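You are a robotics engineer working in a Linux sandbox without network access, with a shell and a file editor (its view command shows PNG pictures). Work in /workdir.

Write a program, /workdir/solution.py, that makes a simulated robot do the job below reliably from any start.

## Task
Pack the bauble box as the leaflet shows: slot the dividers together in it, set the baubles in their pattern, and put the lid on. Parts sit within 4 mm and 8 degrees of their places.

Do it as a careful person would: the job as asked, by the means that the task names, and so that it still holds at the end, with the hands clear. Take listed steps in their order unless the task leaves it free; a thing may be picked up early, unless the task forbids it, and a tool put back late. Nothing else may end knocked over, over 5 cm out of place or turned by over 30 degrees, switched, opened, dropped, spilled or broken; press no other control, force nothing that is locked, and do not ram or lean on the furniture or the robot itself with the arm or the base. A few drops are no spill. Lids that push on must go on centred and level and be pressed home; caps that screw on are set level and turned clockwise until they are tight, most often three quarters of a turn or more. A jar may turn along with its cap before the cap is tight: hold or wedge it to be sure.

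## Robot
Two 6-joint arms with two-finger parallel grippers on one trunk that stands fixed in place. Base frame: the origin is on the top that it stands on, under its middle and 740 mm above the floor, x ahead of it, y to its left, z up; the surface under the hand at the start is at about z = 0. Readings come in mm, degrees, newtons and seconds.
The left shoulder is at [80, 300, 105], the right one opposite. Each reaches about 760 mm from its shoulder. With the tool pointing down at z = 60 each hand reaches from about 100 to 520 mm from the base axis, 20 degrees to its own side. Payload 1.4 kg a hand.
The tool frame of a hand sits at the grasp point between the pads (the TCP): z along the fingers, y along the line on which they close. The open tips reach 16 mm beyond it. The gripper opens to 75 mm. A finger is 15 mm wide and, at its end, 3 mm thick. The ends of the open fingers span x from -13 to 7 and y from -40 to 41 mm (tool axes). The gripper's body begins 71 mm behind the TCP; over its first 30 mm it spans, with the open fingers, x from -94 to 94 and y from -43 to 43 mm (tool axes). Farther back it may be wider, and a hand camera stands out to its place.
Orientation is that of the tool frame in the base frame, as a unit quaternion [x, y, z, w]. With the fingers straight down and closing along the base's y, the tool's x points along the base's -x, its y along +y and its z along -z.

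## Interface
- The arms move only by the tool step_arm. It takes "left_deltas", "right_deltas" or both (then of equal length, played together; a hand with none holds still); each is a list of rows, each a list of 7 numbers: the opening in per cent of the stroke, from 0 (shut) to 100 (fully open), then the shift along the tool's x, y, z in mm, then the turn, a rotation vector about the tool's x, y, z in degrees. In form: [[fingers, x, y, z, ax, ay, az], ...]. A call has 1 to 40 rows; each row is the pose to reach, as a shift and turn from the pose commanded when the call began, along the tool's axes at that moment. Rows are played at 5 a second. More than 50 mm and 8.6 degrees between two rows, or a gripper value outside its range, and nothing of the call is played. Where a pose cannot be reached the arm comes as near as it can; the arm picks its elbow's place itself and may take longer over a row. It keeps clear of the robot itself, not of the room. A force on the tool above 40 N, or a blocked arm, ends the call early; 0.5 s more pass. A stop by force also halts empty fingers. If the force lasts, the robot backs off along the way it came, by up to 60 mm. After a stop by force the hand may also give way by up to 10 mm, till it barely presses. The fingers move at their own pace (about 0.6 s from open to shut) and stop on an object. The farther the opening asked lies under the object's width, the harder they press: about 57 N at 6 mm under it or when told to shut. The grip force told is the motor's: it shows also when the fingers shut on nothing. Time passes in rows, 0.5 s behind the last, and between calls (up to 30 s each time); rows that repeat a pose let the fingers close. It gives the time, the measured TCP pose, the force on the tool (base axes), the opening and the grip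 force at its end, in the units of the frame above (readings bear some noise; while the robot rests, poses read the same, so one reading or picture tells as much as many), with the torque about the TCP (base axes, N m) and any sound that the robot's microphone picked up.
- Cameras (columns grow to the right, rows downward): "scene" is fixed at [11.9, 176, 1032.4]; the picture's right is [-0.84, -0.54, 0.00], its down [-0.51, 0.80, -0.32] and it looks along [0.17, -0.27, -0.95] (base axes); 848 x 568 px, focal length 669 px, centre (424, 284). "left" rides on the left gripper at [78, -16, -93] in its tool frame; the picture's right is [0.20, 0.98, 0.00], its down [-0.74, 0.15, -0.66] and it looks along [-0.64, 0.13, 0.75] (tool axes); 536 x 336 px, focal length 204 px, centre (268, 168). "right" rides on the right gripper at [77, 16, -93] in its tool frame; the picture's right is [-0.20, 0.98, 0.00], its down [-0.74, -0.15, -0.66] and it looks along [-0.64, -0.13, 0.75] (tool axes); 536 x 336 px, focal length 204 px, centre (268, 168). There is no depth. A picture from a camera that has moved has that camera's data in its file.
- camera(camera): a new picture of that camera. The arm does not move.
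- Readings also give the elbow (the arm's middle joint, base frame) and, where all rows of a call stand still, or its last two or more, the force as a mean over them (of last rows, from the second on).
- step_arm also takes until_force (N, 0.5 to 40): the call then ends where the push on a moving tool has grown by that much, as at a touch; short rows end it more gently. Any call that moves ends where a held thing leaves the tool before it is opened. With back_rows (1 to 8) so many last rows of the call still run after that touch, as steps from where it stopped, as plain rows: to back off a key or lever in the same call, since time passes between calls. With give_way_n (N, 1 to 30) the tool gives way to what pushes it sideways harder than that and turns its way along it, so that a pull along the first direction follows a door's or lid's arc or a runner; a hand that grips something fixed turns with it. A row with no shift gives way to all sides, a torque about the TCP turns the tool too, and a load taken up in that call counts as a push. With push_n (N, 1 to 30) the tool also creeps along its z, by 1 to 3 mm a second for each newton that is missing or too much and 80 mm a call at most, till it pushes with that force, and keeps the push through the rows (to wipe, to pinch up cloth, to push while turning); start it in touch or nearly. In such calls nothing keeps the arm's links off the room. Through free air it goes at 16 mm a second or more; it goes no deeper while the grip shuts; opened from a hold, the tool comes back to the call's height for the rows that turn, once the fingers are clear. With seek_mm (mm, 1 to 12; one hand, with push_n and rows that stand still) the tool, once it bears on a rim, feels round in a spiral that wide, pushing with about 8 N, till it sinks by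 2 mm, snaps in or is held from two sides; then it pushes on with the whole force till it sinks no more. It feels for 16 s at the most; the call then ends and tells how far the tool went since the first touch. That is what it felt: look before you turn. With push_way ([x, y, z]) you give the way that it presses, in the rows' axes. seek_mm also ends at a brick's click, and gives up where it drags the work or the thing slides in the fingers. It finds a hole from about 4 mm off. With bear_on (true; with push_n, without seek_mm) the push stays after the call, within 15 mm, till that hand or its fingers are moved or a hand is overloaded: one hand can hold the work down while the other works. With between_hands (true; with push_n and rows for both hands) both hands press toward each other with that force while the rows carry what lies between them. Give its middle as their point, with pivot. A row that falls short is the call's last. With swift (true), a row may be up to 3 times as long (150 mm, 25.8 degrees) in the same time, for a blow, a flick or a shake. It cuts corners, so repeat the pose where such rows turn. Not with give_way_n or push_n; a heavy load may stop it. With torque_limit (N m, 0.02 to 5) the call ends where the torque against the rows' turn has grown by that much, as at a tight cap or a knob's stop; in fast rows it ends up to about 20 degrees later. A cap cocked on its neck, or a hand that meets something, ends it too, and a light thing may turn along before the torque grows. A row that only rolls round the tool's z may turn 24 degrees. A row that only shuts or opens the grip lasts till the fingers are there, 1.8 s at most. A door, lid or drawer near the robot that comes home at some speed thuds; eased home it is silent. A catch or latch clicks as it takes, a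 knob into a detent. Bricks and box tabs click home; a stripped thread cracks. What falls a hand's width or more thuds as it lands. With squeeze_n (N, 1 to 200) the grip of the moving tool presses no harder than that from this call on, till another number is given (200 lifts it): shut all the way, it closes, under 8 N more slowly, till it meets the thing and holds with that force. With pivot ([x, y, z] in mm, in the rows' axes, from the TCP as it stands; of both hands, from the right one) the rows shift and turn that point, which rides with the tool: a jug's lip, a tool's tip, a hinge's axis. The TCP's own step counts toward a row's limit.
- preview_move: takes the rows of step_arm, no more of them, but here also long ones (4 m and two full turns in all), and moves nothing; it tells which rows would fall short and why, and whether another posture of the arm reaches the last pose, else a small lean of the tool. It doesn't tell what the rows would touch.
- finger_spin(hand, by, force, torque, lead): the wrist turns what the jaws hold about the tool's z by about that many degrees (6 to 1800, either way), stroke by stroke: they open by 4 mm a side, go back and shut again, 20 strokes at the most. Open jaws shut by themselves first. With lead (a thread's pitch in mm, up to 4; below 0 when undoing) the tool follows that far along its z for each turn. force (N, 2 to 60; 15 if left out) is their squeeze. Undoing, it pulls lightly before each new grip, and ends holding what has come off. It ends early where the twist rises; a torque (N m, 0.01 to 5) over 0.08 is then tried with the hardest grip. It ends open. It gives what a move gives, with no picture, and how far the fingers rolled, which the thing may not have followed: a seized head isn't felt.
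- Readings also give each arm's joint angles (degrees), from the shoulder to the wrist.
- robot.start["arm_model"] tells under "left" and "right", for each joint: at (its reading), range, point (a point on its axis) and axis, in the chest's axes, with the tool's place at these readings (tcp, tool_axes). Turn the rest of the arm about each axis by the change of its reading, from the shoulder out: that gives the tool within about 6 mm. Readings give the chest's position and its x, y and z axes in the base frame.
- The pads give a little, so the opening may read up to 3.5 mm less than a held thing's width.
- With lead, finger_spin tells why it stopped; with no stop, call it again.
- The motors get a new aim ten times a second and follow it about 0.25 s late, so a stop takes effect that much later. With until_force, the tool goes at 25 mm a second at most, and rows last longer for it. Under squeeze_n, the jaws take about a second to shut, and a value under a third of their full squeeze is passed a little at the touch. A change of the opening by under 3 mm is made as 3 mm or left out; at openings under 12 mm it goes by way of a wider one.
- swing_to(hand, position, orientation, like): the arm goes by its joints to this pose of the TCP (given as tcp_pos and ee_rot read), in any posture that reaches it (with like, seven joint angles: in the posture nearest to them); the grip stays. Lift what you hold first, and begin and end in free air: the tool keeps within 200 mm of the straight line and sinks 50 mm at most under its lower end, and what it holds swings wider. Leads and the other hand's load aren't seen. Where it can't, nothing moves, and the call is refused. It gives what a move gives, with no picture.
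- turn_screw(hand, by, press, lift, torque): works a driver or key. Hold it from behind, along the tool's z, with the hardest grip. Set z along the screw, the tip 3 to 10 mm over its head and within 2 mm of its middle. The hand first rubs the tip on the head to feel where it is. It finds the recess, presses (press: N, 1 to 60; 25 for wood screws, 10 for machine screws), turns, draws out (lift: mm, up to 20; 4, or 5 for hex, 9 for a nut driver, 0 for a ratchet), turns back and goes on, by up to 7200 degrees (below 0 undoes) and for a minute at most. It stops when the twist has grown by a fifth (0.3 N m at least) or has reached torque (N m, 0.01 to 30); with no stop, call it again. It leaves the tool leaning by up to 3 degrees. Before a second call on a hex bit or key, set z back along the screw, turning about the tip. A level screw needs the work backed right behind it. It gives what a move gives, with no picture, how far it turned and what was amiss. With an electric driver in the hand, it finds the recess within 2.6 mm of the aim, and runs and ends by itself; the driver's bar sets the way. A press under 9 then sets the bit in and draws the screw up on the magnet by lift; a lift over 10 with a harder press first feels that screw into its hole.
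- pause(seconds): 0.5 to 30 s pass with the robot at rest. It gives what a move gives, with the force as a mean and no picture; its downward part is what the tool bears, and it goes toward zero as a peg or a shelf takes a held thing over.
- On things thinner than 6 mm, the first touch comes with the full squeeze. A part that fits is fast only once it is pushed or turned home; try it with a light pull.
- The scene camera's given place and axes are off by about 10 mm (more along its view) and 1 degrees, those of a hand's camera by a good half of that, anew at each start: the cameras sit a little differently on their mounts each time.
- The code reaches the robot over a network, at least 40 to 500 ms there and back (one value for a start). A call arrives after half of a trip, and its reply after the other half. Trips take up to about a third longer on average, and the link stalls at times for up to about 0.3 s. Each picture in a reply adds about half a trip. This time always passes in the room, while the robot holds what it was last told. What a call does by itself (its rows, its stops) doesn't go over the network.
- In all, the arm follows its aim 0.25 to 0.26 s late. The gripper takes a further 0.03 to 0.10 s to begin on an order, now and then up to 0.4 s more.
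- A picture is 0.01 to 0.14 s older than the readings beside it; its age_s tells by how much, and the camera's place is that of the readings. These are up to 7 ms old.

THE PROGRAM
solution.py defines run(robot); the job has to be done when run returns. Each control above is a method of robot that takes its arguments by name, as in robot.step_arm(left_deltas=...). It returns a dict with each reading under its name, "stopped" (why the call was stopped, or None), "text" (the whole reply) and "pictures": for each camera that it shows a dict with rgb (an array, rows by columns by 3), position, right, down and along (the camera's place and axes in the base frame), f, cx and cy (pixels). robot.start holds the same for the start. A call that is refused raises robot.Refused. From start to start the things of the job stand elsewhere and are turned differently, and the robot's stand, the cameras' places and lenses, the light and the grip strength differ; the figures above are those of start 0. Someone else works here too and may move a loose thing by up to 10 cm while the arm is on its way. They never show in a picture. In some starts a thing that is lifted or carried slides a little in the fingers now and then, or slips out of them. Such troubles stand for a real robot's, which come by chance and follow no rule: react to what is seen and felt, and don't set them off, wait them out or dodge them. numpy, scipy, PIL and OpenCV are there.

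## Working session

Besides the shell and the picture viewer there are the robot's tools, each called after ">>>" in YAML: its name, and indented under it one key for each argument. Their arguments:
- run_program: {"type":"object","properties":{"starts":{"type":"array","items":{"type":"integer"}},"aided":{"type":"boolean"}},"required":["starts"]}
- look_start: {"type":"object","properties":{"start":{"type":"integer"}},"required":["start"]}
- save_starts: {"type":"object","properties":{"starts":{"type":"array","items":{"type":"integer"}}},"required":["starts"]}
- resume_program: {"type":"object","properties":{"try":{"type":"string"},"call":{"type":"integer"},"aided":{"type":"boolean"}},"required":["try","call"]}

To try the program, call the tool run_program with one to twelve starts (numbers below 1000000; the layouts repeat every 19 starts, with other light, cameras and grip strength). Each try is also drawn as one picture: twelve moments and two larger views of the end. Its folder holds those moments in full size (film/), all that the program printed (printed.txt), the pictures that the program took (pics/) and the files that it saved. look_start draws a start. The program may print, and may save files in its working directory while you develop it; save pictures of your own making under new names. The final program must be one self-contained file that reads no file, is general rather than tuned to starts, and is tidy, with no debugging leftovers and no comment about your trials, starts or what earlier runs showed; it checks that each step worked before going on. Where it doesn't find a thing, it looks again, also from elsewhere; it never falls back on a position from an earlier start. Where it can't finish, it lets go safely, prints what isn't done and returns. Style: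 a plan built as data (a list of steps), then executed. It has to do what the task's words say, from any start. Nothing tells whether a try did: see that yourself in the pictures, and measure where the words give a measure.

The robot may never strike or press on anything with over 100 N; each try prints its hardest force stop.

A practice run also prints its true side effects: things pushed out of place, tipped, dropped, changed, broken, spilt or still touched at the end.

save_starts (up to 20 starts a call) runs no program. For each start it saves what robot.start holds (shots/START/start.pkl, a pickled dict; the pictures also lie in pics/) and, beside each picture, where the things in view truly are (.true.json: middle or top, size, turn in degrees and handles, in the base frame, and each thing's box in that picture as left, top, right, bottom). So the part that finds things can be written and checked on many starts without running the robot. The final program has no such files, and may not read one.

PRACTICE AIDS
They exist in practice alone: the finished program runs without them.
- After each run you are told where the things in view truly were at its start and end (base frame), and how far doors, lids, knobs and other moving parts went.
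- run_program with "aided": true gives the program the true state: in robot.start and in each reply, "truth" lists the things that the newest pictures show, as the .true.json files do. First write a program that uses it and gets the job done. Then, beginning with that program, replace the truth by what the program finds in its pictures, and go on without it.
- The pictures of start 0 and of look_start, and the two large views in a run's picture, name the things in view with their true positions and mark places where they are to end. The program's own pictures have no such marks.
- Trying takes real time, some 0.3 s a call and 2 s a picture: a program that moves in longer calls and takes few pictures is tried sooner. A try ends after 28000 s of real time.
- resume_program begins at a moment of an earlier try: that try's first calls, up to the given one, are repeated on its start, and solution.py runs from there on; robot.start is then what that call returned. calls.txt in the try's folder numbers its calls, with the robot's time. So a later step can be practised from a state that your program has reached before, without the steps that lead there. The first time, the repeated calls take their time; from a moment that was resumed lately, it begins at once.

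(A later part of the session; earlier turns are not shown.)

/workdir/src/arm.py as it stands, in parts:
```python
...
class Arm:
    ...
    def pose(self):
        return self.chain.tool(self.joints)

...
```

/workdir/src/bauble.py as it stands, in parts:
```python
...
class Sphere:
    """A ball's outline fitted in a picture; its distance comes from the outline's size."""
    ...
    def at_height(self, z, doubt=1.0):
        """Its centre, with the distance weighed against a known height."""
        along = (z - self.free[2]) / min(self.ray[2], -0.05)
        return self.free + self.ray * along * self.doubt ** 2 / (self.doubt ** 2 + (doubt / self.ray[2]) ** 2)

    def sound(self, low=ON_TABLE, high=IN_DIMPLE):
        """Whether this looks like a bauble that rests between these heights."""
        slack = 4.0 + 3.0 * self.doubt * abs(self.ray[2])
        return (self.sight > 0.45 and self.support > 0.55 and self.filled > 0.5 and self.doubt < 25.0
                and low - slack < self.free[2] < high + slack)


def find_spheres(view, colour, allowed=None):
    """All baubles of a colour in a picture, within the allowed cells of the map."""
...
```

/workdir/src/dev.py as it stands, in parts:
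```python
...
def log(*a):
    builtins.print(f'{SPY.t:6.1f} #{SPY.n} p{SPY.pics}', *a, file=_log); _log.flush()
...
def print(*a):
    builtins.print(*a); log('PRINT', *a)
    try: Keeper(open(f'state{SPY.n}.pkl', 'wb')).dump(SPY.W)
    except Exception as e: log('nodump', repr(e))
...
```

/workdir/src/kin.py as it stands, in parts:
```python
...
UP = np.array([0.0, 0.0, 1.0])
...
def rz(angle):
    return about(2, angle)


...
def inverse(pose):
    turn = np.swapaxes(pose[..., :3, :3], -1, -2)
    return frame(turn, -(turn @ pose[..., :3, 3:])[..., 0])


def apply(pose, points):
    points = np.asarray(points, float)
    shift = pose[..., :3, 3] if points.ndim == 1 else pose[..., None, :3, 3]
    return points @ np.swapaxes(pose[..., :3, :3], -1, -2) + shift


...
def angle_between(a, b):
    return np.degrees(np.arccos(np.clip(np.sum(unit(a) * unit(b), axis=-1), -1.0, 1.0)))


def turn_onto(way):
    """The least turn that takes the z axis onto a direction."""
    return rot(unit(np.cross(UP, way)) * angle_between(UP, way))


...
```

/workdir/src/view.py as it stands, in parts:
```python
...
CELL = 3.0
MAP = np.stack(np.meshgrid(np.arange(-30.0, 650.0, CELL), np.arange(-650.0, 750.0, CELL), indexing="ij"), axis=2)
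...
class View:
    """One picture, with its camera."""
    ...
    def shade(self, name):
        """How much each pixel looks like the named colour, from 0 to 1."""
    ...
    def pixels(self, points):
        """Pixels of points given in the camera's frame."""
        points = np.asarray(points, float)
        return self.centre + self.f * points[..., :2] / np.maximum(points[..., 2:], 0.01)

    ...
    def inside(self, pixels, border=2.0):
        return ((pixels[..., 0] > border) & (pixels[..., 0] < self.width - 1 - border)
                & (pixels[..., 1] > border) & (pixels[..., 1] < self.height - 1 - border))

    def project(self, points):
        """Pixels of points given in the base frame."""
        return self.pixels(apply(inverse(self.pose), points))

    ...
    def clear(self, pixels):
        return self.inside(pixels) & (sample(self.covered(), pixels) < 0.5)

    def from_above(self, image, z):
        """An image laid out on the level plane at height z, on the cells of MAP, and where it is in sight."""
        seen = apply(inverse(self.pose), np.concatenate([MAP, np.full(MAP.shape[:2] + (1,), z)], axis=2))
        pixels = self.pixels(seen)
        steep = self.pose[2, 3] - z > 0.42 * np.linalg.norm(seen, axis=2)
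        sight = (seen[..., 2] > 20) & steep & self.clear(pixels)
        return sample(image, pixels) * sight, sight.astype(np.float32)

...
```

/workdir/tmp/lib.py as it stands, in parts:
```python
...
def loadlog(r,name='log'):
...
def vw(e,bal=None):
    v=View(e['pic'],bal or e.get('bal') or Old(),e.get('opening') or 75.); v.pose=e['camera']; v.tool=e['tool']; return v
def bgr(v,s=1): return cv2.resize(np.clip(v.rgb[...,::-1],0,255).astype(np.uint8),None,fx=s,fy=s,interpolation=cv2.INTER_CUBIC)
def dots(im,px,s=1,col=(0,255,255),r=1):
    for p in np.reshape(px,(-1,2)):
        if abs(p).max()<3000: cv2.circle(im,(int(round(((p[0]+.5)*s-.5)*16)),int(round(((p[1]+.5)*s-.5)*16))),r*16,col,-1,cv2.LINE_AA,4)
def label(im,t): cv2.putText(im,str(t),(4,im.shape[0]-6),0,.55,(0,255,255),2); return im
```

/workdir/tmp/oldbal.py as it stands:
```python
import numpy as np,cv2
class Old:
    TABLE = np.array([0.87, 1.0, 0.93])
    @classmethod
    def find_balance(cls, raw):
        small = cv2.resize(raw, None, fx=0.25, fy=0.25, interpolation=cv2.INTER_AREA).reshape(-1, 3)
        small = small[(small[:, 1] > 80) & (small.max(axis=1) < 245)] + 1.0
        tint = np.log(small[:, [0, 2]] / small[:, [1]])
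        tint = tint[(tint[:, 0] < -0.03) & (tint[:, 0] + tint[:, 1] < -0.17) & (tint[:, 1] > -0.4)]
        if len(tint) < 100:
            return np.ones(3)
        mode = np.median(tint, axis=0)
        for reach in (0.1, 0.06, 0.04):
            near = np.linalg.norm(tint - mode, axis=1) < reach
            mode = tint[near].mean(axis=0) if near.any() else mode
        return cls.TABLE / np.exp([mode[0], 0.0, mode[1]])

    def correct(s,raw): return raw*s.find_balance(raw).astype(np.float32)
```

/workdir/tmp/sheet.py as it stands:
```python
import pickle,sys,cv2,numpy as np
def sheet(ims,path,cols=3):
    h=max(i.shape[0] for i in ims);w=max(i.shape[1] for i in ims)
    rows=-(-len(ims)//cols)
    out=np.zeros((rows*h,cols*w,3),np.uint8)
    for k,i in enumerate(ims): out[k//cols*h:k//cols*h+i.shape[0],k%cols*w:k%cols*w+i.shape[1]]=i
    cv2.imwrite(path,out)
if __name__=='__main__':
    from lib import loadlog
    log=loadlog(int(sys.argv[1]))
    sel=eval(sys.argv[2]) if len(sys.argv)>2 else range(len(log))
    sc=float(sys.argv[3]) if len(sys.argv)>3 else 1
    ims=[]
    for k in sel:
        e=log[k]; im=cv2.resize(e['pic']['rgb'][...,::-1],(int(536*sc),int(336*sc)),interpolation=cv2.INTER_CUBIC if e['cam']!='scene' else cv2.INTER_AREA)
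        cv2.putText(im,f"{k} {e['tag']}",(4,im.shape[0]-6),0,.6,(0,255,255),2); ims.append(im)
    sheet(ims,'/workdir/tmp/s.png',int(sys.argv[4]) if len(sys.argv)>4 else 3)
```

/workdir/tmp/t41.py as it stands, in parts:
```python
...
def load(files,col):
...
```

```bash
cd /workdir/tmp && cat ../src/bauble.py
```

```text
# Seeing the baubles.

BALL, CAP_MIDDLE, CAP_RIMS = 18.0, 21.5, ((23.5, 4.5, 2.4), (18.0, 5.0, 1.6))
ON_TABLE, IN_DIMPLE, IN_BOX = 18.0, 30.0, 22.0
LOOKS = {"silver": 18.8, "gold": 18.5, "red": 18.3}


class Sphere:
    """A ball's outline fitted in a picture; its distance comes from the outline's size."""

    def __init__(self, view, guess, colour, reach=0.4, hidden=None):
        self.view, self.colour, radius = view, colour, LOOKS[colour]
        seen = apply(inverse(view.pose), guess)
        way, size = unit(seen), radius / np.sqrt(max(seen @ seen - radius ** 2, 1.0))
        ring = rz(np.arange(0.0, 360.0, 6.0))[:, :2, 0]
        for span in (reach, 0.12):
            axes = turn_onto(way)
            pixel = way[2] ** 1.5 / (view.f * size)
            span = max(span, 2.5 * pixel)
            steps = np.linspace(1 - span, 1 + span, 2 * int(span / max(0.5 * pixel, 0.012)) + 1)
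            strength, sight = self.edges(axes, size, ring, steps, pixel)
            if hidden is not None:
                sight = sight & ~hidden(guess + (radius + 0.5) * ring @ (view.pose[:3, :3] @ axes).T[:2])
                strength = strength * sight[:, None]
            shift, grown, on_edge = self.circle(strength, ring, steps, span, pixel)
            way, size = unit(axes @ np.r_[size * shift, 1.0]), size * grown
        self.sight, self.support = sight.mean(), on_edge.sum() / max(sight.sum(), 1)
        self.ray, distance = view.pose[:3, :3] @ way, radius * np.sqrt(1 + size ** -2.0)
        self.doubt = distance * np.hypot(0.25 * pixel, 0.006) / max(self.sight * self.support, 0.1)
        self.centre = self.free = view.pose[:3, 3] + distance * self.ray
        inner = np.c_[size * np.vstack([0.45 * ring, 0.75 * ring]), np.ones(2 * len(ring))]
        pixels = view.pixels(inner @ turn_onto(way).T)
        clear = view.clear(pixels)
        self.filled = sample(view.shade(colour), pixels)[clear].sum() / max(clear.sum(), 30)

    def edges(self, axes, size, ring, steps, pixel):
        """Strength of the outline along each spoke, and which spokes are in sight."""
        def spots(radii):
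            flat = size * ring[:, None, :] * radii[None, :, None]
            return self.view.pixels(np.concatenate([flat, np.ones_like(flat[..., :1])], axis=2) @ axes.T)

        view, inner, outer = self.view, spots(steps - 0.8 * pixel), spots(steps + 0.8 * pixel)
        change = (sample(view.soft, outer) - sample(view.soft, inner)) / view.level
        mirror = self.colour == "silver"
        strength = np.linalg.norm(change - (0.2 if mirror else 0.7) * change.mean(axis=2, keepdims=True), axis=2)
        shade = view.shade(self.colour)
        within, beyond = sample(shade, spots(steps - 2.5 * pixel)), sample(shade, spots(steps + 2.5 * pixel))
        coloured = (1.0 + within - beyond) * (0.3 + 0.7 * np.minimum(2 * within, 1.0))
        strength *= 1.0 - 0.7 * beyond if mirror else coloured
        sight = view.clear(outer)
        return strength * sight, sight[:, len(steps) // 2]

    @staticmethod
    def circle(strength, ring, steps, span, pixel):
        """The circle that runs along most edges: its shift and size, and the spokes that bear it out."""
        index, pitch = np.arange(len(ring)), steps[1] - steps[0]
        tries = grid(*[np.linspace(-0.75, 0.75, 11) * span] * 2, np.linspace(-0.4, 0.4, 7) * span).T
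        basis = np.c_[ring, np.ones(len(ring))]
        width = 2 * int(0.075 * span / pitch) + 1
        votes = cv2.dilate(np.minimum(strength, 0.2).astype(np.float32), np.ones((1, width), np.uint8))
        spots = np.rint((tries @ basis.T + span) / pitch).astype(int)
        total = (votes[index, np.clip(spots, 0, len(steps) - 1)] * (spots >= 0) * (spots < len(steps))).sum(axis=1)
        best = tries[np.argmax(total * (1 - 0.1 * np.sum(tries ** 2, axis=1) / span ** 2))]
        for window in (max(0.2 * span, 1.5 * pixel), 1.5 * pixel, 1.2 * pixel):
            near = np.abs(steps - 1 - (basis @ best)[:, None]) <= window + pitch
            peak = np.clip(np.argmax(strength * near, axis=1), 1, len(steps) - 2)
            before, top, after = (strength[index, peak + k] for k in (-1, 0, 1))
            found = steps[peak] - 1 + 0.5 * pitch * np.clip((after - before) / (2 * top - before - after + 1e-6), -1, 1)
            good = (top > 0.04) & (top >= before) & (top >= after)
            for _ in range(3):
                weight = good * np.minimum(top, 0.2) / (1 + ((found - basis @ best) / (0.5 * window)) ** 2) ** 2
                best = best + np.linalg.solve(basis.T @ (basis * weight[:, None]) + 0.01 * np.eye(3),
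                                              basis.T @ (weight * (found - basis @ best)))
        return best[:2], 1 + best[2], good & (np.abs(found - basis @ best) < max(0.7 * pixel, 0.025))

    def at_height(self, z, doubt=1.0):
        """Its centre, with the distance weighed against a known height."""
        along = (z - self.free[2]) / min(self.ray[2], -0.05)
        return self.free + self.ray * along * self.doubt ** 2 / (self.doubt ** 2 + (doubt / self.ray[2]) ** 2)

    def sound(self, low=ON_TABLE, high=IN_DIMPLE):
        """Whether this looks like a bauble that rests between these heights."""
        slack = 4.0 + 3.0 * self.doubt * abs(self.ray[2])
        return (self.sight > 0.45 and self.support > 0.55 and self.filled > 0.5 and self.doubt < 25.0
                and low - slack < self.free[2] < high + slack)


def find_spheres(view, colour, allowed=None):
    """All baubles of a colour in a picture, within the allowed cells of the map."""
    laid, sight = view.from_above(view.shade(colour), 24.0)
    distance = CELL * np.hypot(*np.meshgrid(*[np.arange(-12, 13)] * 2))
    disc, ring = np.float32(distance < 15), np.float32(np.abs(distance - 31) < 4)
    score = cv2.filter2D(laid, -1, disc / disc.sum() - 0.7 * ring / ring.sum())
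    score, found = score if allowed is None else score * allowed, []
    for _ in range(16):
        cell = np.unravel_index(np.argmax(score), score.shape)
        if score[cell] < 0.38:
            break
        score[np.linalg.norm(MAP - MAP[cell], axis=2) < 22] = 0.0
        sphere = Sphere(view, np.r_[MAP[cell], 24.0], colour)
        if sphere.sound() and all(angle_between(sphere.ray, other.ray) > 1.5 for other in found):
            found.append(sphere)
    return found


def cap_axes(count=6000):
    """Evenly spread ways that the cap of a resting bauble can point."""
    z = np.linspace(1.0, -0.58, count)
    return rz(137.508 * np.arange(count))[:, :, 0] * np.sqrt(1 - z ** 2)[:, None] + z[:, None] * UP


CAP_AXES = cap_axes()


def blurred(image, width):
    return cv2.GaussianBlur(np.float32(image), (0, 0), width)


def fine_detail(light, where):
    """How much sharp detail that runs in no one direction lies around each pixel; highlights and edges have little."""
    sharp = blurred(light, 1.0)
    for _ in range(2):
        sharp = sharp - blurred(sharp, 1.7)
    down, right = np.gradient(sharp)
    mean, directed = blurred((down ** 2 + right ** 2) * where, 5.0), (down + 1j * right) ** 2 * where
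    return np.sqrt(np.maximum(mean - 1.1 * np.hypot(blurred(directed.real, 5.0), blurred(directed.imag, 5.0)), 0.0))


def cap_evidence(sphere, reach, boxed):
    """How much the picture speaks for a cap at each of CAP_AXES: by its colour or detail, and by its two rims."""
    view, seen = sphere.view, apply(inverse(sphere.view.pose), sphere.centre)
    distance, axes = np.linalg.norm(seen), turn_onto(seen)
    spots = np.stack(np.meshgrid(*[np.arange(-34.0, 34.1, 0.5)] * 2), axis=2)
    pixels = view.pixels(np.dstack([spots, np.full(spots.shape[:2], distance)]) @ axes.T)
    radii = np.linalg.norm(spots, axis=2)
    sight = cv2.erode(np.float32(view.clear(pixels)), np.ones((7, 7), np.uint8)) * (radii < reach)
    beyond = radii - LOOKS[sphere.colour]
    yellow, warm = -sample(view.blue, pixels), sample(view.warm, pixels)
    light, golden = np.log(sample(view.grey, pixels) + 20.0), ramp(-warm, -0.8, -0.55) * ramp(warm, -0.2, -0.05)
    if sphere.colour == "gold":
        detail = fine_detail(light, sight * ramp(yellow, 0.25, 0.45) * golden)
        front = 1.3 * (detail / max(detail[beyond < 7.0].max(), 0.007)) ** 2 - 0.3 * blurred(sight, 6.0)
        back = front * ramp(beyond, -3.0, 1.0)
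    else:
        inner = ramp(yellow, *((0.15, 0.35) if sphere.colour == "red" or boxed else (0.25, 0.5))) * golden
        ground = np.percentile(yellow[np.abs(beyond - 10.0) < 3.0], 70)
        outer = ramp(yellow - max(ground, 0.1), 0.1, 0.35) * golden * (beyond > 1.0)
        lone = 1.0 - ramp(cv2.filter2D(np.float32(outer * (beyond > 9.5)), -1, disc(24)), 0.03, 0.12)
        outer = (1.6 * outer * lone - 0.15 * (beyond > 1.0)) * sight
        front, back = (cv2.filter2D(np.float32(part), -1, disc(12))
                       for part in (outer + (1.7 * inner - 0.6) * sight * (beyond <= 1.0), outer))

    def at(image, points):
        return sample(np.float32(image), (points[..., :2] * distance / (distance + points[..., 2:]) + 34.0) * 2.0)

    ways = CAP_AXES @ view.pose[:3, :3] @ axes
    facing = ramp(-ways[:, 2], -0.25, 0.15)
    evidence = facing * at(front, CAP_MIDDLE * ways) + (1.0 - facing) * at(back, CAP_MIDDLE * ways)
    across = unit(np.cross(ways, [0.0, 1.0, 0.001]))
    ring = rz(np.arange(0.0, 360.0, 18.0))[:, :2, 0] @ np.stack([across, np.cross(ways, across)], axis=1)
    along = np.exp(2j * np.angle(np.cross(ways[:, None], ring) @ [1, 1j, 0]))
    down, right = np.gradient(blurred(light, 0.7) - blurred(light, 3.0))
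    runs = (down - 1j * right) ** 2 / (down ** 2 + right ** 2 + 0.02 ** 2) * sight
    rims = sum(weight * at(blurred(part(runs), 0.8), height * ways[:, None] + radius * ring) * part(along)
               for height, radius, weight in CAP_RIMS for part in (np.real, np.imag)).mean(axis=1)
    return evidence + rims * ramp(-ways[:, 2], 0.3, 0.6) * ramp(evidence, 0.0, 0.4)


def disc(radius):
    shape = cv2.getStructuringElement(cv2.MORPH_ELLIPSE, (2 * radius + 1,) * 2).astype(np.float32)
    return shape / shape.sum()


def best_axis(evidence):
    top = evidence.max()
    near = CAP_AXES @ CAP_AXES[np.argmax(evidence)] > 0.9
    return unit(np.maximum(evidence - top + 0.1 * max(top, 0.1), 0.0) * near @ CAP_AXES)


DIMPLE = 14.0


def empty_dimple(view, guess):
    """The centre of a bauble in the dimple near the guess, if that is seen and is empty; else None."""
    spots = guess[:2] + np.stack(np.meshgrid(*[np.arange(-30.0, 31.0)] * 2, indexing="ij"), axis=2)
    pixels = view.project(np.dstack([spots, np.full(spots.shape[:2], BOARD_TOP)]))
    light = cv2.GaussianBlur(np.log(sample(view.grey, pixels) + 20.0), (0, 0), 0.8)
    wood = np.float32(sample(view.shade("wood"), pixels) * view.clear(pixels))
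    slope = np.gradient(light)[0] + 1j * np.gradient(light)[1]
    doubled = slope ** 2 / (np.abs(slope) ** 2 + 0.012 ** 2)
    offsets = np.arange(-17, 18)[:, None] + 1j * np.arange(-17, 18)
    ring = np.maximum(1.0 - np.abs(np.abs(offsets) - DIMPLE) / 1.8, 0.0)
    ring = ring / ring.sum() * np.exp(2j * np.angle(offsets))
    score = sum(cv2.filter2D(np.float32(part(doubled)), -1, np.float32(part(ring))) for part in (np.real, np.imag))
    score *= (cv2.filter2D(wood, -1, disc(17)) > 0.8) & (np.linalg.norm(spots - guess[:2], axis=2) < 6)
    return np.r_[spots[score == score.max()][0], IN_DIMPLE] if score.max() > 0.22 else None


def occupant(view, centre, hidden):
    """The colour of the bauble in a cell of the box, if the picture shows one there."""
    pixels = view.project(centre + grid(range(-9, 10, 2), range(-9, 10, 2), (0,)).T)
    sight = view.clear(pixels) & ~hidden(view.on_plane(pixels, BOX_FLOOR + 0.5))
    if sight.mean() < 0.8:
        return None
    for colour in ("red", "gold"):
        if sample(view.shade(colour), pixels)[sight].mean() > 0.5:
            return colour
    steep = angle_between(view.pose[:3, 3] - centre, UP) < 22.0
    return "silver" if steep and np.log(sample(view.top, pixels)[sight] + 10.0).std() > 0.22 else None
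```

```bash
cd /workdir/tmp && cat > t105.py <<'E'
from lib import *
run=int(sys.argv[1]); log=loadlog(run); ims=[]
for k,e in enumerate(log[:int(sys.argv[2])]):
    v=vw(e)
    T=[t for t in e['truth'] if t['name']=='silver bauble']
    if not T: continue
    c=np.array(T[0]['centre'])-[0,0,3]; px=v.project(c); d=np.linalg.norm(c-v.pose[:3,3])
    if not v.inside(px): continue
    S=find_spheres(v,'silver'); s=Sphere(v,c,'silver')
    laid,sight=v.from_above(v.shade('silver'),24.); distance = CELL * np.hypot(*np.meshgrid(*[np.arange(-12, 13)] * 2))
    dsc, ring = np.float32(distance < 15), np.float32(np.abs(distance - 31) < 4)
    score = cv2.filter2D(laid, -1, dsc / dsc.sum() - 0.7 * ring / ring.sum()); sc=score[np.linalg.norm(MAP-c[:2],axis=2)<12].max()
    print(k,e['cam'],e['tag'],int(d),px.astype(int),'found',any(np.linalg.norm(x.at_height(18,0)-c)<15 for x in S),f'score {sc:.2f} sight {s.sight:.2f} sup {s.support:.2f} fill {s.filled:.2f} doubt {s.doubt:.1f} z {s.free[2]:.0f}',s.sound())
    a=cv2.getRectSubPix(bgr(v),(60,60),tuple(map(float,px))); b=cv2.getRectSubPix(np.uint8(255*v.shade('silver')),(60,60),tuple(map(float,px)))
    ims.append(label(cv2.resize(np.hstack([a,np.dstack([b]*3)]),None,fx=3,fy=3,interpolation=cv2.INTER_CUBIC),k))
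sheet(ims,'s.png',4)
E
python3 t105.py 2951 69; sed -n 1,200p ../src/kin.py | grep -n "class Chain" -A75
```

```text
1 left survey/calibrate 395 [328  65] found False score 0.76 sight 1.00 sup 0.72 fill 0.57 doubt 15.9 z -47 False
4 left survey/calibrate 396 [328  64] found False score 0.76 sight 1.00 sup 0.73 fill 0.53 doubt 16.2 z -55 False
8 left survey/calibrate 459 [276 294] found False score 0.00 sight 0.00 sup 0.00 fill 0.00 doubt 177.5 z -87 False
10 right survey/calibrate 383 [ 27 326] found False score 0.79 sight 0.58 sup 0.94 fill 0.43 doubt 8.8 z 17 False
22 left do/bring_over 477 [ 52 205] found False score 0.00 sight 1.00 sup 0.55 fill 0.50 doubt 18.8 z 8 False
23 left do 457 [ 21 241] found False score 0.00 sight 0.75 sup 0.58 fill 0.49 doubt 17.6 z 20 False
28 left do/bring_over 447 [ 87 210] found False score 0.00 sight 1.00 sup 0.52 fill 0.50 doubt 18.3 z 12 False
29 left do 428 [ 57 247] found False score 0.00 sight 1.00 sup 0.62 fill 0.52 doubt 13.3 z 13 True
36 left do/sits 470 [23 26] found False score 0.00 sight 0.75 sup 0.56 fill 0.42 doubt 17.4 z 25 False
46 left do/search 379 [217 258] found False score 0.00 sight 0.02 sup 5.00 fill 0.00 doubt 58.5 z 63 False
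47 left do/search 259 [274 123] found False score 0.77 sight 0.90 sup 0.76 fill 0.64 doubt 9.2 z -25 False
53 left do/search 279 [358 164] found False score 0.83 sight 1.00 sup 0.63 fill 0.70 doubt 9.9 z -20 False
66 right do/search 266 [367 133] found True score 0.76 sight 0.87 sup 1.00 fill 0.63 doubt 4.7 z 20 True
67 right do/inspect 175 [288  98] found True score 0.71 sight 1.00 sup 0.88 fill 0.74 doubt 2.3 z 20 True
68 left do/pick 200 [272  64] found True score 0.79 sight 1.00 sup 0.45 fill 0.54 doubt 6.1 z 8 False
125:class Chain:
126-    """Closed-form kinematics of one arm."""
127-
128-    UPPER, FORE, WRIST = 264.0, np.array([245.0, 0.0, 60.0]), 74.0
129-    WRIST_IN_TOOL = np.array([-44.0, 0.0, -166.3])
130-    LOW = np.array([-148.0, -88.0, 28.0, -88.0, 2.0, -118.0])
131-    HIGH = np.array([173.0, 118.0, 175.0, 88.0, 178.0, 118.0])
132-
133-    def __init__(self, side, stand=np.eye(4)):
134-        self.sign, self.stand = -1.0 if side == "left" else 1.0, stand
135-        self.base = np.array([60.0, -300.0 * self.sign, 105.0])
136-
137-    def solve(self, pose):
138-        """Joint angles for a tool pose; beyond reach the elbow comes out of its range."""
139-        pose = inverse(self.stand) @ pose
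140-        x, y, z = np.moveaxis(apply(pose, self.WRIST_IN_TOOL) - self.base, -1, 0)
141-        bearing = np.degrees(np.arctan2(y, x))
142-        m = rz(-bearing) @ pose[..., :3, :3] @ DOWN
143-        pitch = np.arctan2(m[..., 0, 2], m[..., 2, 2])
144-        lean = -np.degrees(np.arcsin(np.clip(m[..., 1, 2], -1, 1)))
145-        roll = np.degrees(np.arctan2(m[..., 1, 0], m[..., 1, 1]))
146-        out, up = np.hypot(x, y) - 20.0 + self.WRIST * np.sin(pitch), z + self.WRIST * np.cos(pitch)
147-        span, fore = np.maximum(np.hypot(out, up), 1.0), np.linalg.norm(self.FORE)
148-        at_shoulder = np.arccos(np.clip((self.UPPER ** 2 + span ** 2 - fore ** 2) / (2 * self.UPPER * span), -1, 1))
149-        at_elbow = np.arccos(np.clip((self.UPPER ** 2 + fore ** 2 - span ** 2) / (2 * self.UPPER * fore), -1, 1))
150-        q2 = np.degrees(np.arctan2(out, up) - at_shoulder)
151-        q3 = 180.0 - np.degrees(at_elbow - np.arctan2(self.FORE[2], self.FORE[0]))
152-        return np.stack([self.sign * bearing, q2, q3, np.degrees(pitch) + 180.0 - q2 - q3,
153-                         90.0 - self.sign * lean, -self.sign * roll], axis=-1)
154-
155-    def links(self, q):
156-        """Places of shoulder, elbow and wrist hinge, and the tool pose."""
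157-        q1, q2, q3, q4, q5, q6 = np.moveaxis(np.asarray(q, float), -1, 0)
158-        turn = rz(self.sign * q1)
159-        shoulder = self.base + 20.0 * turn[..., 0]
160-        elbow = shoulder + self.UPPER * (turn @ ry(q2))[..., 2]
161-        hinge = elbow + turn @ ry(q2 + q3 - 90) @ self.FORE
162-        turn = turn @ ry(q2 + q3 + q4 - 180)
163-        axes = turn @ rx(-self.sign * (q5 - 90)) @ rz(-self.sign * q6) @ DOWN
164-        tool = frame(axes, hinge - self.WRIST * turn[..., 2] - axes @ self.WRIST_IN_TOOL)
165-        turn, shift = self.stand[:3, :3].T, self.stand[:3, 3]
166-        return shoulder @ turn + shift, elbow @ turn + shift, hinge @ turn + shift, self.stand @ tool
167-
168-    def tool(self, q):
169-        return self.links(q)[3]
170-
171-    def from_upper_arm(self, q, balls, ahead):
172-        """Least gap of balls (x, y, z, radius) in the tool frame to a line so far ahead of the upper arm's axis."""
173-        shoulder, _, _, tool = self.links(q)
174-        upper = frame(self.stand[:3, :3] @ rz(self.sign * q[..., 0]) @ ry(q[..., 1]), shoulder)
175-        x, y, z = np.moveaxis(apply(inverse(upper) @ tool, balls[:, :3]), -1, 0)
176-        return (np.sqrt((x - ahead) ** 2 + y ** 2 + (z - np.clip(z, 10.0, self.UPPER)) ** 2) - balls[:, 3]).min(axis=-1)
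```

View /workdir/tmp/s.png

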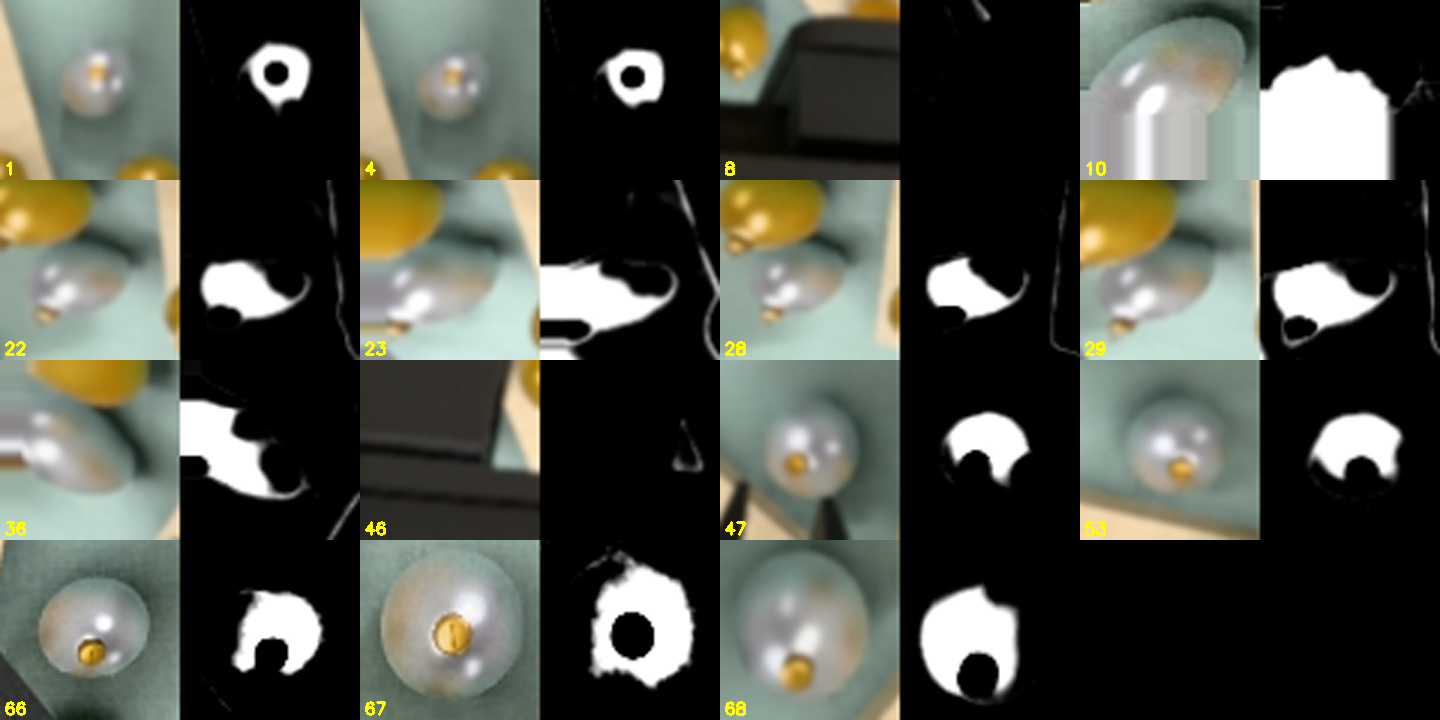

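```bash
cd /workdir/tmp && sed -n '/^class Bauble/,/^class Lid/p' ../src/things.py
```

```text
class Bauble(Thing):
    NAME, JAWS, DISTANCES = "bauble", Jaws(22.0, 18.0, 12, 5.0, 13.0), (150, 175, 200, 240, 290)
    SAME = frame(rz(np.arange(0.0, 360.0, 10.0)))
    COVER = np.array([[0, 0, 0, BALL]], float)
    CORNERS = (BALL + 1) * unit(grid(*[(-1, -0.4, 0.4, 1)] * 3).T)
    SPOTS, UNDER_FINGERS = grid(*[(-7, 7)] * 3).T, 19.8

    def __init__(self, colour, pose, doubt):
        super().__init__(colour, pose, doubt)
        self.evidence = np.zeros(len(CAP_AXES))

    @classmethod
    def find(cls, world, view, colour):
        return [cls(colour, frame(None, sphere.centre), sphere.doubt / 2)
                for sphere in find_spheres(view, colour, world.open_ground(view, cls)) if world.rested(sphere)]

    @property
    def axis(self):
        return self.pose[:3, 2]

    def merge(self, other):
        turn, shifted = self.pose[:3, :3], super().merge(other)
        self.pose = frame(turn, self.place)
        if shifted:
            self.lay(other.pose)
        return shifted

    def lay(self, pose):
        super().lay(pose)
        self.evidence = np.zeros(len(CAP_AXES))

    @staticmethod
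    def solids(pose):
        return [ball(pose[:3, 3], BALL), ball(apply(pose, 19.5 * UP), 6.0)]

    @property
    def tilt(self):
        return angle_between(self.axis, UP)

    def sights(self):
        """From above at first; then toward the cap, which can be placed well only against the ball."""
        return -unit(1.1 * UP + self.axis)[None]

    def refit(self, world, view):
        """Measures its place, and adds to the evidence on where its cap points."""
        sphere, boxed = Sphere(view, self.place, self.colour, 0.3, hidden=world.hider(view)), world.in_box(self.place)
        if world.rested(sphere):
            self.merge(Bauble(self.colour, frame(None, sphere.centre), sphere.doubt / 2))
        elif boxed and occupant(view, self.place, world.hider(view)) == self.colour:
            sphere.centre = self.place
        else:
            return False
        if not boxed or angle_between(sphere.ray, -UP) < 30.0:
            self.evidence = self.evidence + cap_evidence(sphere, 24.0 if boxed else 34.0, boxed)
        axis = best_axis(self.evidence) if self.evidence.any() else self.axis
        upright = angle_between(axis, UP) < (5.0 if world.rest_height(self.place) == IN_DIMPLE else 15.0)
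        self.pose, self.doubt = frame(turn_onto(UP if upright else axis), sphere.centre), sphere.doubt / 2
        return True

    def sure(self):
        return self.evidence.max() > 1.7

    @staticmethod
    def holds():
        """Holds by the cap, with the fingers' corners down on the ball, and their costs."""
        pitch = np.arange(10.0, 56.0, 5.0)
        back, height = np.interp(pitch, [30, 45, 55], [4.7, 2.8, 1.0]), np.interp(pitch, [15, 25], [17.2, 16.7])
        turn = hand_turn(0 * pitch, pitch)
        holds = frame(turn, np.c_[-back, 0 * back, height] - turn @ (FINGER_END * [1, 0, 1]))
        return holds, ((pitch - 15) / 8) ** 2

    def in_hand(self, view, guess):
        centre = apply(view.tool, guess[:3, 3])
        sphere = Sphere(view, centre, self.colour, 0.3)
        if sphere.support < 0.5 or sphere.filled < 0.5:
            return guess
        along = (centre - sphere.free) @ sphere.ray * sphere.doubt ** 2 / (sphere.doubt ** 2 + 1.0)
        if view.opening < self.JAWS.most:
            spoke = sphere.free + along * sphere.ray - apply(view.tool, FINGER_END * [1, 0, 1])
            short = (self.UNDER_FINGERS - np.linalg.norm(spoke)) / max(unit(spoke) @ sphere.ray, 0.4)
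            along += 0.3 * np.clip(short, -3, 3)
        return frame(guess[:3, :3], apply(inverse(view.tool), sphere.free + along * sphere.ray))

    @staticmethod
    def set_in(arm, put):
        return come_down(arm, moved(put, 1.0 * UP), 42.0, 10.0)

    def sits(self, world, place):
        """Whether its cap stands up over the middle of its cell."""
        evidence, earlier = 0.0, []
        for _ in range(3):
            view, box = world.look_at_box(place[:3, 3], self.DISTANCES, earlier=earlier)
            earlier.append(view.sight)
            self.lay(box @ place)
            sphere = Sphere(view, self.place, self.colour)
            sphere.centre = self.place
            evidence = evidence + cap_evidence(sphere, 16.0, True)
            if evidence.max() > 1.5 and CAP_MIDDLE * np.linalg.norm(best_axis(evidence)[:2]) < 3.4:
                return True
        return False


class Lid(Thing):
```

```bash
cd /workdir/tmp && nproc && cat > mksil.py <<'E'
from lib import *
from multiprocessing import Pool
def f(d):
    run=int(d.split("/")[-1][:4]); out=[]
    if os.path.getsize(d+"/log.pkl")<1e5: return []
    log=loadlog(run)
    for k,e in enumerate(log):
        v=vw(e)
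        if 'calibrate' in e['tag'] or e['held']: continue
        B=[t for t in e['truth'] if t['name']=='bauble box']
        for t in e['truth']:
            if t['name']!='silver bauble': continue
            c=np.array(t['centre'],float)
            if e['box'] is not None and np.abs(apply(inverse(e['box']),c)[:2]).max()<70: continue
            if t['tilt']>5: c[2]=30 if c[2]>25 else 18
            else: c[2]-=3
            px=v.project(c); dist=np.linalg.norm(c-v.pose[:3,3])
            if v.inside(px,25) and dist<420 and v.clear(px) and angle_between(v.pose[:3,3]-c,UP)<62:
                out.append(dict(run=run,k=k,cam=e['cam'],tag=e['tag'],c=c,tilt=t['tilt'],rgb=np.uint8(np.clip(v.rgb,0,255)),pose=v.pose,opening=v.opening,pic={a:b for a,b in e['pic'].items() if a!='rgb'}))
    return out
with Pool(4) as p: S=sum(p.map(f,sorted(glob.glob('/workdir/runs/2[1279][0-9][0-9]_l'))),[])
pickle.dump(S,open('silver.pkl','wb')); print(len(S))
E
python3 mksil.py; cat > t106.py <<'E'
from lib import *
class Same:
    def correct(s,raw): return raw
def sv(e):
    v=View(dict(e['pic'],rgb=e['rgb']),Same(),e['opening'] or 75.); v.pose=e['pose']; return v
if __name__=='__main__':
    S=pickle.load(open('silver.pkl','rb')); R=[]
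    for e in S:
        v=sv(e); c=e['c']; d=np.linalg.norm(c-v.pose[:3,3]); s=Sphere(v,c+[2,-2,0],'silver')
        lat=np.linalg.norm(np.cross(s.ray,c-v.pose[:3,3]))
        R.append((e['run'],e['cam']=='right',e['k'],d,np.linalg.norm(s.free-v.pose[:3,3])/d,lat,s.sight,s.support,s.filled,s.doubt/d,s.sound(c[2],c[2]),e['tilt']))
    R=np.array(R)
    for lo,hi in ((0,215),(215,300),(300,420)):
        r=R[(R[:,3]>lo)&(R[:,3]<=hi)&(R[:,6]>.6)]; print(lo,hi,len(r),'ratio',np.percentile(r[:,4],[2,10,50,90,98]),'lat',np.percentile(r[:,5],[50,90,98]),'sup',np.percentile(r[:,7],[2,10,50]),'fill',np.percentile(r[:,8],[2,10,50]),'sound',r[:,10].mean())
    print(R[(R[:,10]==0)&(R[:,6]>.6)])
E
python3 t106.py
```

```text
2
207
0 215 163 ratio [0.98 0.99 1.   1.03 1.17] lat [1.76 4.09 5.79] sup [0.38 0.53 0.78] fill [0.48 0.52 0.65] sound 0.8343558282208589
215 300 29 ratio [0.99 0.99 1.   1.01 1.17] lat [1.21 3.6  4.83] sup [0.59 0.7  0.85] fill [0.47 0.5  0.62] sound 0.8275862068965517
300 420 15 ratio [0.99 0.99 1.   1.04 1.08] lat [1.09 1.77 2.3 ] sup [0.51 0.64 0.75] fill [0.46 0.48 0.56] sound 0.7333333333333333
[[2102.      0.     34.    176.54    1.01    2.4     1.      0.5     0.63    0.02    0.      0.  ]
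 [2102.      0.     35.    172.29    1.02    0.51    1.      0.48    0.6     0.03    0.      0.  ]
 [2103.      1.     30.    199.58    1.02    8.62    1.      0.33    0.57    0.04    0.      0.  ]
 [2103.      1.     31.    175.1     1.07    3.97    1.      0.53    0.65    0.02    0.      0.  ]
 [2105.      1.     37.    172.99    1.04    1.89    1.      0.42    0.53    0.03    0.    119.  ]
 [2105.      1.     48.    176.55    0.96    4.      1.      0.47    0.57    0.02    0.     29.  ]
 [2107.      1.     29.    199.48    1.19    2.28    1.      0.52    0.75    0.04    0.      0.  ]
 [2109.      1.     29.    198.21    0.98    5.82    0.93    0.5     0.58    0.03    0.      0.  ]
 [2219.      1.     10.    290.47    1.      0.98    1.      0.92    0.45    0.01    0.      0.  ]
 [2219.      1.     24.    339.02    1.      0.93    1.      0.75    0.45    0.02    0.      0.  ]
 [2219.      1.     37.    209.58    0.99    0.91    1.      0.95    0.49    0.01    0.      0.  ]
 [2225.      0.     26.    387.95    1.02    1.09    1.      0.63    0.5     0.03    0.      0.  ]
 [2225.      0.     35.    197.94    1.01    1.05    1.      0.87    0.48    0.01    0.      0.  ]
 [2229.      0.     45.    210.64    1.      1.28    1.      0.83    0.47    0.02    0.      0.  ]
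 [2236.      1.      9.    254.51    0.99    1.85    1.      0.97    0.48    0.01    0.      0.  ]
 [2236.      1.     34.    199.97    1.16    2.57    1.      0.53    0.67    0.03    0.      0.  ]
 [2237.      0.     21.    281.62    1.      1.72    1.      0.62    0.49    0.02    0.      0.  ]
 [2738.      1.     22.    344.5     1.      1.53    1.      0.68    0.47    0.02    0.      0.  ]
 [2741.      1.     34.    172.75    1.17    6.43    1.      0.43    0.77    0.03    0.      0.  ]
 [2743.      1.     37.    174.12    1.06    1.98    1.      0.38    0.54    0.03    0.    119.  ]
 [2743.      1.     43.    148.64    1.01    3.33    1.      0.8     0.49    0.01    0.     96.  ]
 [2745.      1.     34.    196.78    1.21    1.65    1.      0.38    0.67    0.05    0.      0.  ]
 [2745.      1.     39.    150.23    0.97    3.59    1.      0.55    0.53    0.02    0.    119.  ]
 [2745.      1.     44.    175.21    1.05    1.76    1.      0.43    0.6     0.03    0.    117.  ]
 [2745.      1.     47.    187.29    0.91    3.89    1.      0.53    0.51    0.02    0.    117.  ]
 [2745.      1.     48.    188.04    1.16    3.84    1.      0.35    0.85    0.05    0.    117.  ]
 [2746.      1.     10.    304.47    1.09    1.31    1.      0.47    0.49    0.03    0.      0.  ]
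 [2746.      1.     43.    200.74    1.12    4.38    1.      0.35    0.73    0.05    0.      0.  ]
 [2748.      0.     37.    194.16    1.      1.59    1.      0.92    0.47    0.01    0.      0.  ]
 [2749.      1.     38.    201.19    1.05    1.63    1.      0.52    0.64    0.03    0.      0.  ]
 [2749.      1.     45.    189.26    0.99    0.85    1.      0.75    0.47    0.02    0.      0.  ]
 [2951.      0.     47.    259.7     1.19    3.51    0.9     0.8     0.62    0.03    0.      0.  ]
 [2951.      0.     53.    279.51    1.15    2.61    1.      0.55    0.7     0.04    0.      0.  ]
 [2955.      1.     34.    175.12    1.17    3.64    1.      0.38    0.66    0.04    0.      0.  ]
 [2956.      0.     37.    191.32    1.      1.54    1.      0.87    0.5     0.01    0.      0.  ]
 [2964.      1.     33.    200.01    1.22    2.77    1.      0.53    0.68    0.04    0.      0.  ]]
```

```bash
cd /workdir/tmp && cat > t107.py <<'E'
from t106 import *
S=pickle.load(open('silver.pkl','rb')); ims=[]
for n,e in enumerate(S):
    v=sv(e); c=e['c']; d=np.linalg.norm(c-v.pose[:3,3]); s=Sphere(v,c+[2,-2,0],'silver',0.3)
    lat=np.linalg.norm(np.cross(s.ray,c-v.pose[:3,3]))
    if s.sight>.6 and (lat>3 or s.support<.5):
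        seen=apply(inverse(v.pose),c); axes=turn_onto(seen)
        sp=np.stack(np.meshgrid(*[np.arange(-30,30,.3)]*2),axis=2); px=v.pixels(np.dstack([sp,np.full(sp.shape[:2],d)])@axes.T)
        im=np.uint8(np.clip(cv2.remap(v.rgb,np.float32(px),None,cv2.INTER_CUBIC)[...,::-1]*200/v.level,0,255))
        f=apply(inverse(v.pose),s.free)@axes; ring=rz(np.arange(0,360,20))[:,:2,0]
        dots(im,((f[:2]+18.8*ring)*d/f[2]+30)/.3,col=(0,0,255)); dots(im,(18.8*ring+30)/.3,col=(0,255,0))
        ims.append(label(im,f"{e['run']} {e['k']} {lat:.1f} {s.support:.2f}"))
print(len(ims)); sheet(ims[:40],'s.png',8)
E
python3 t107.py
```

```text
55
```

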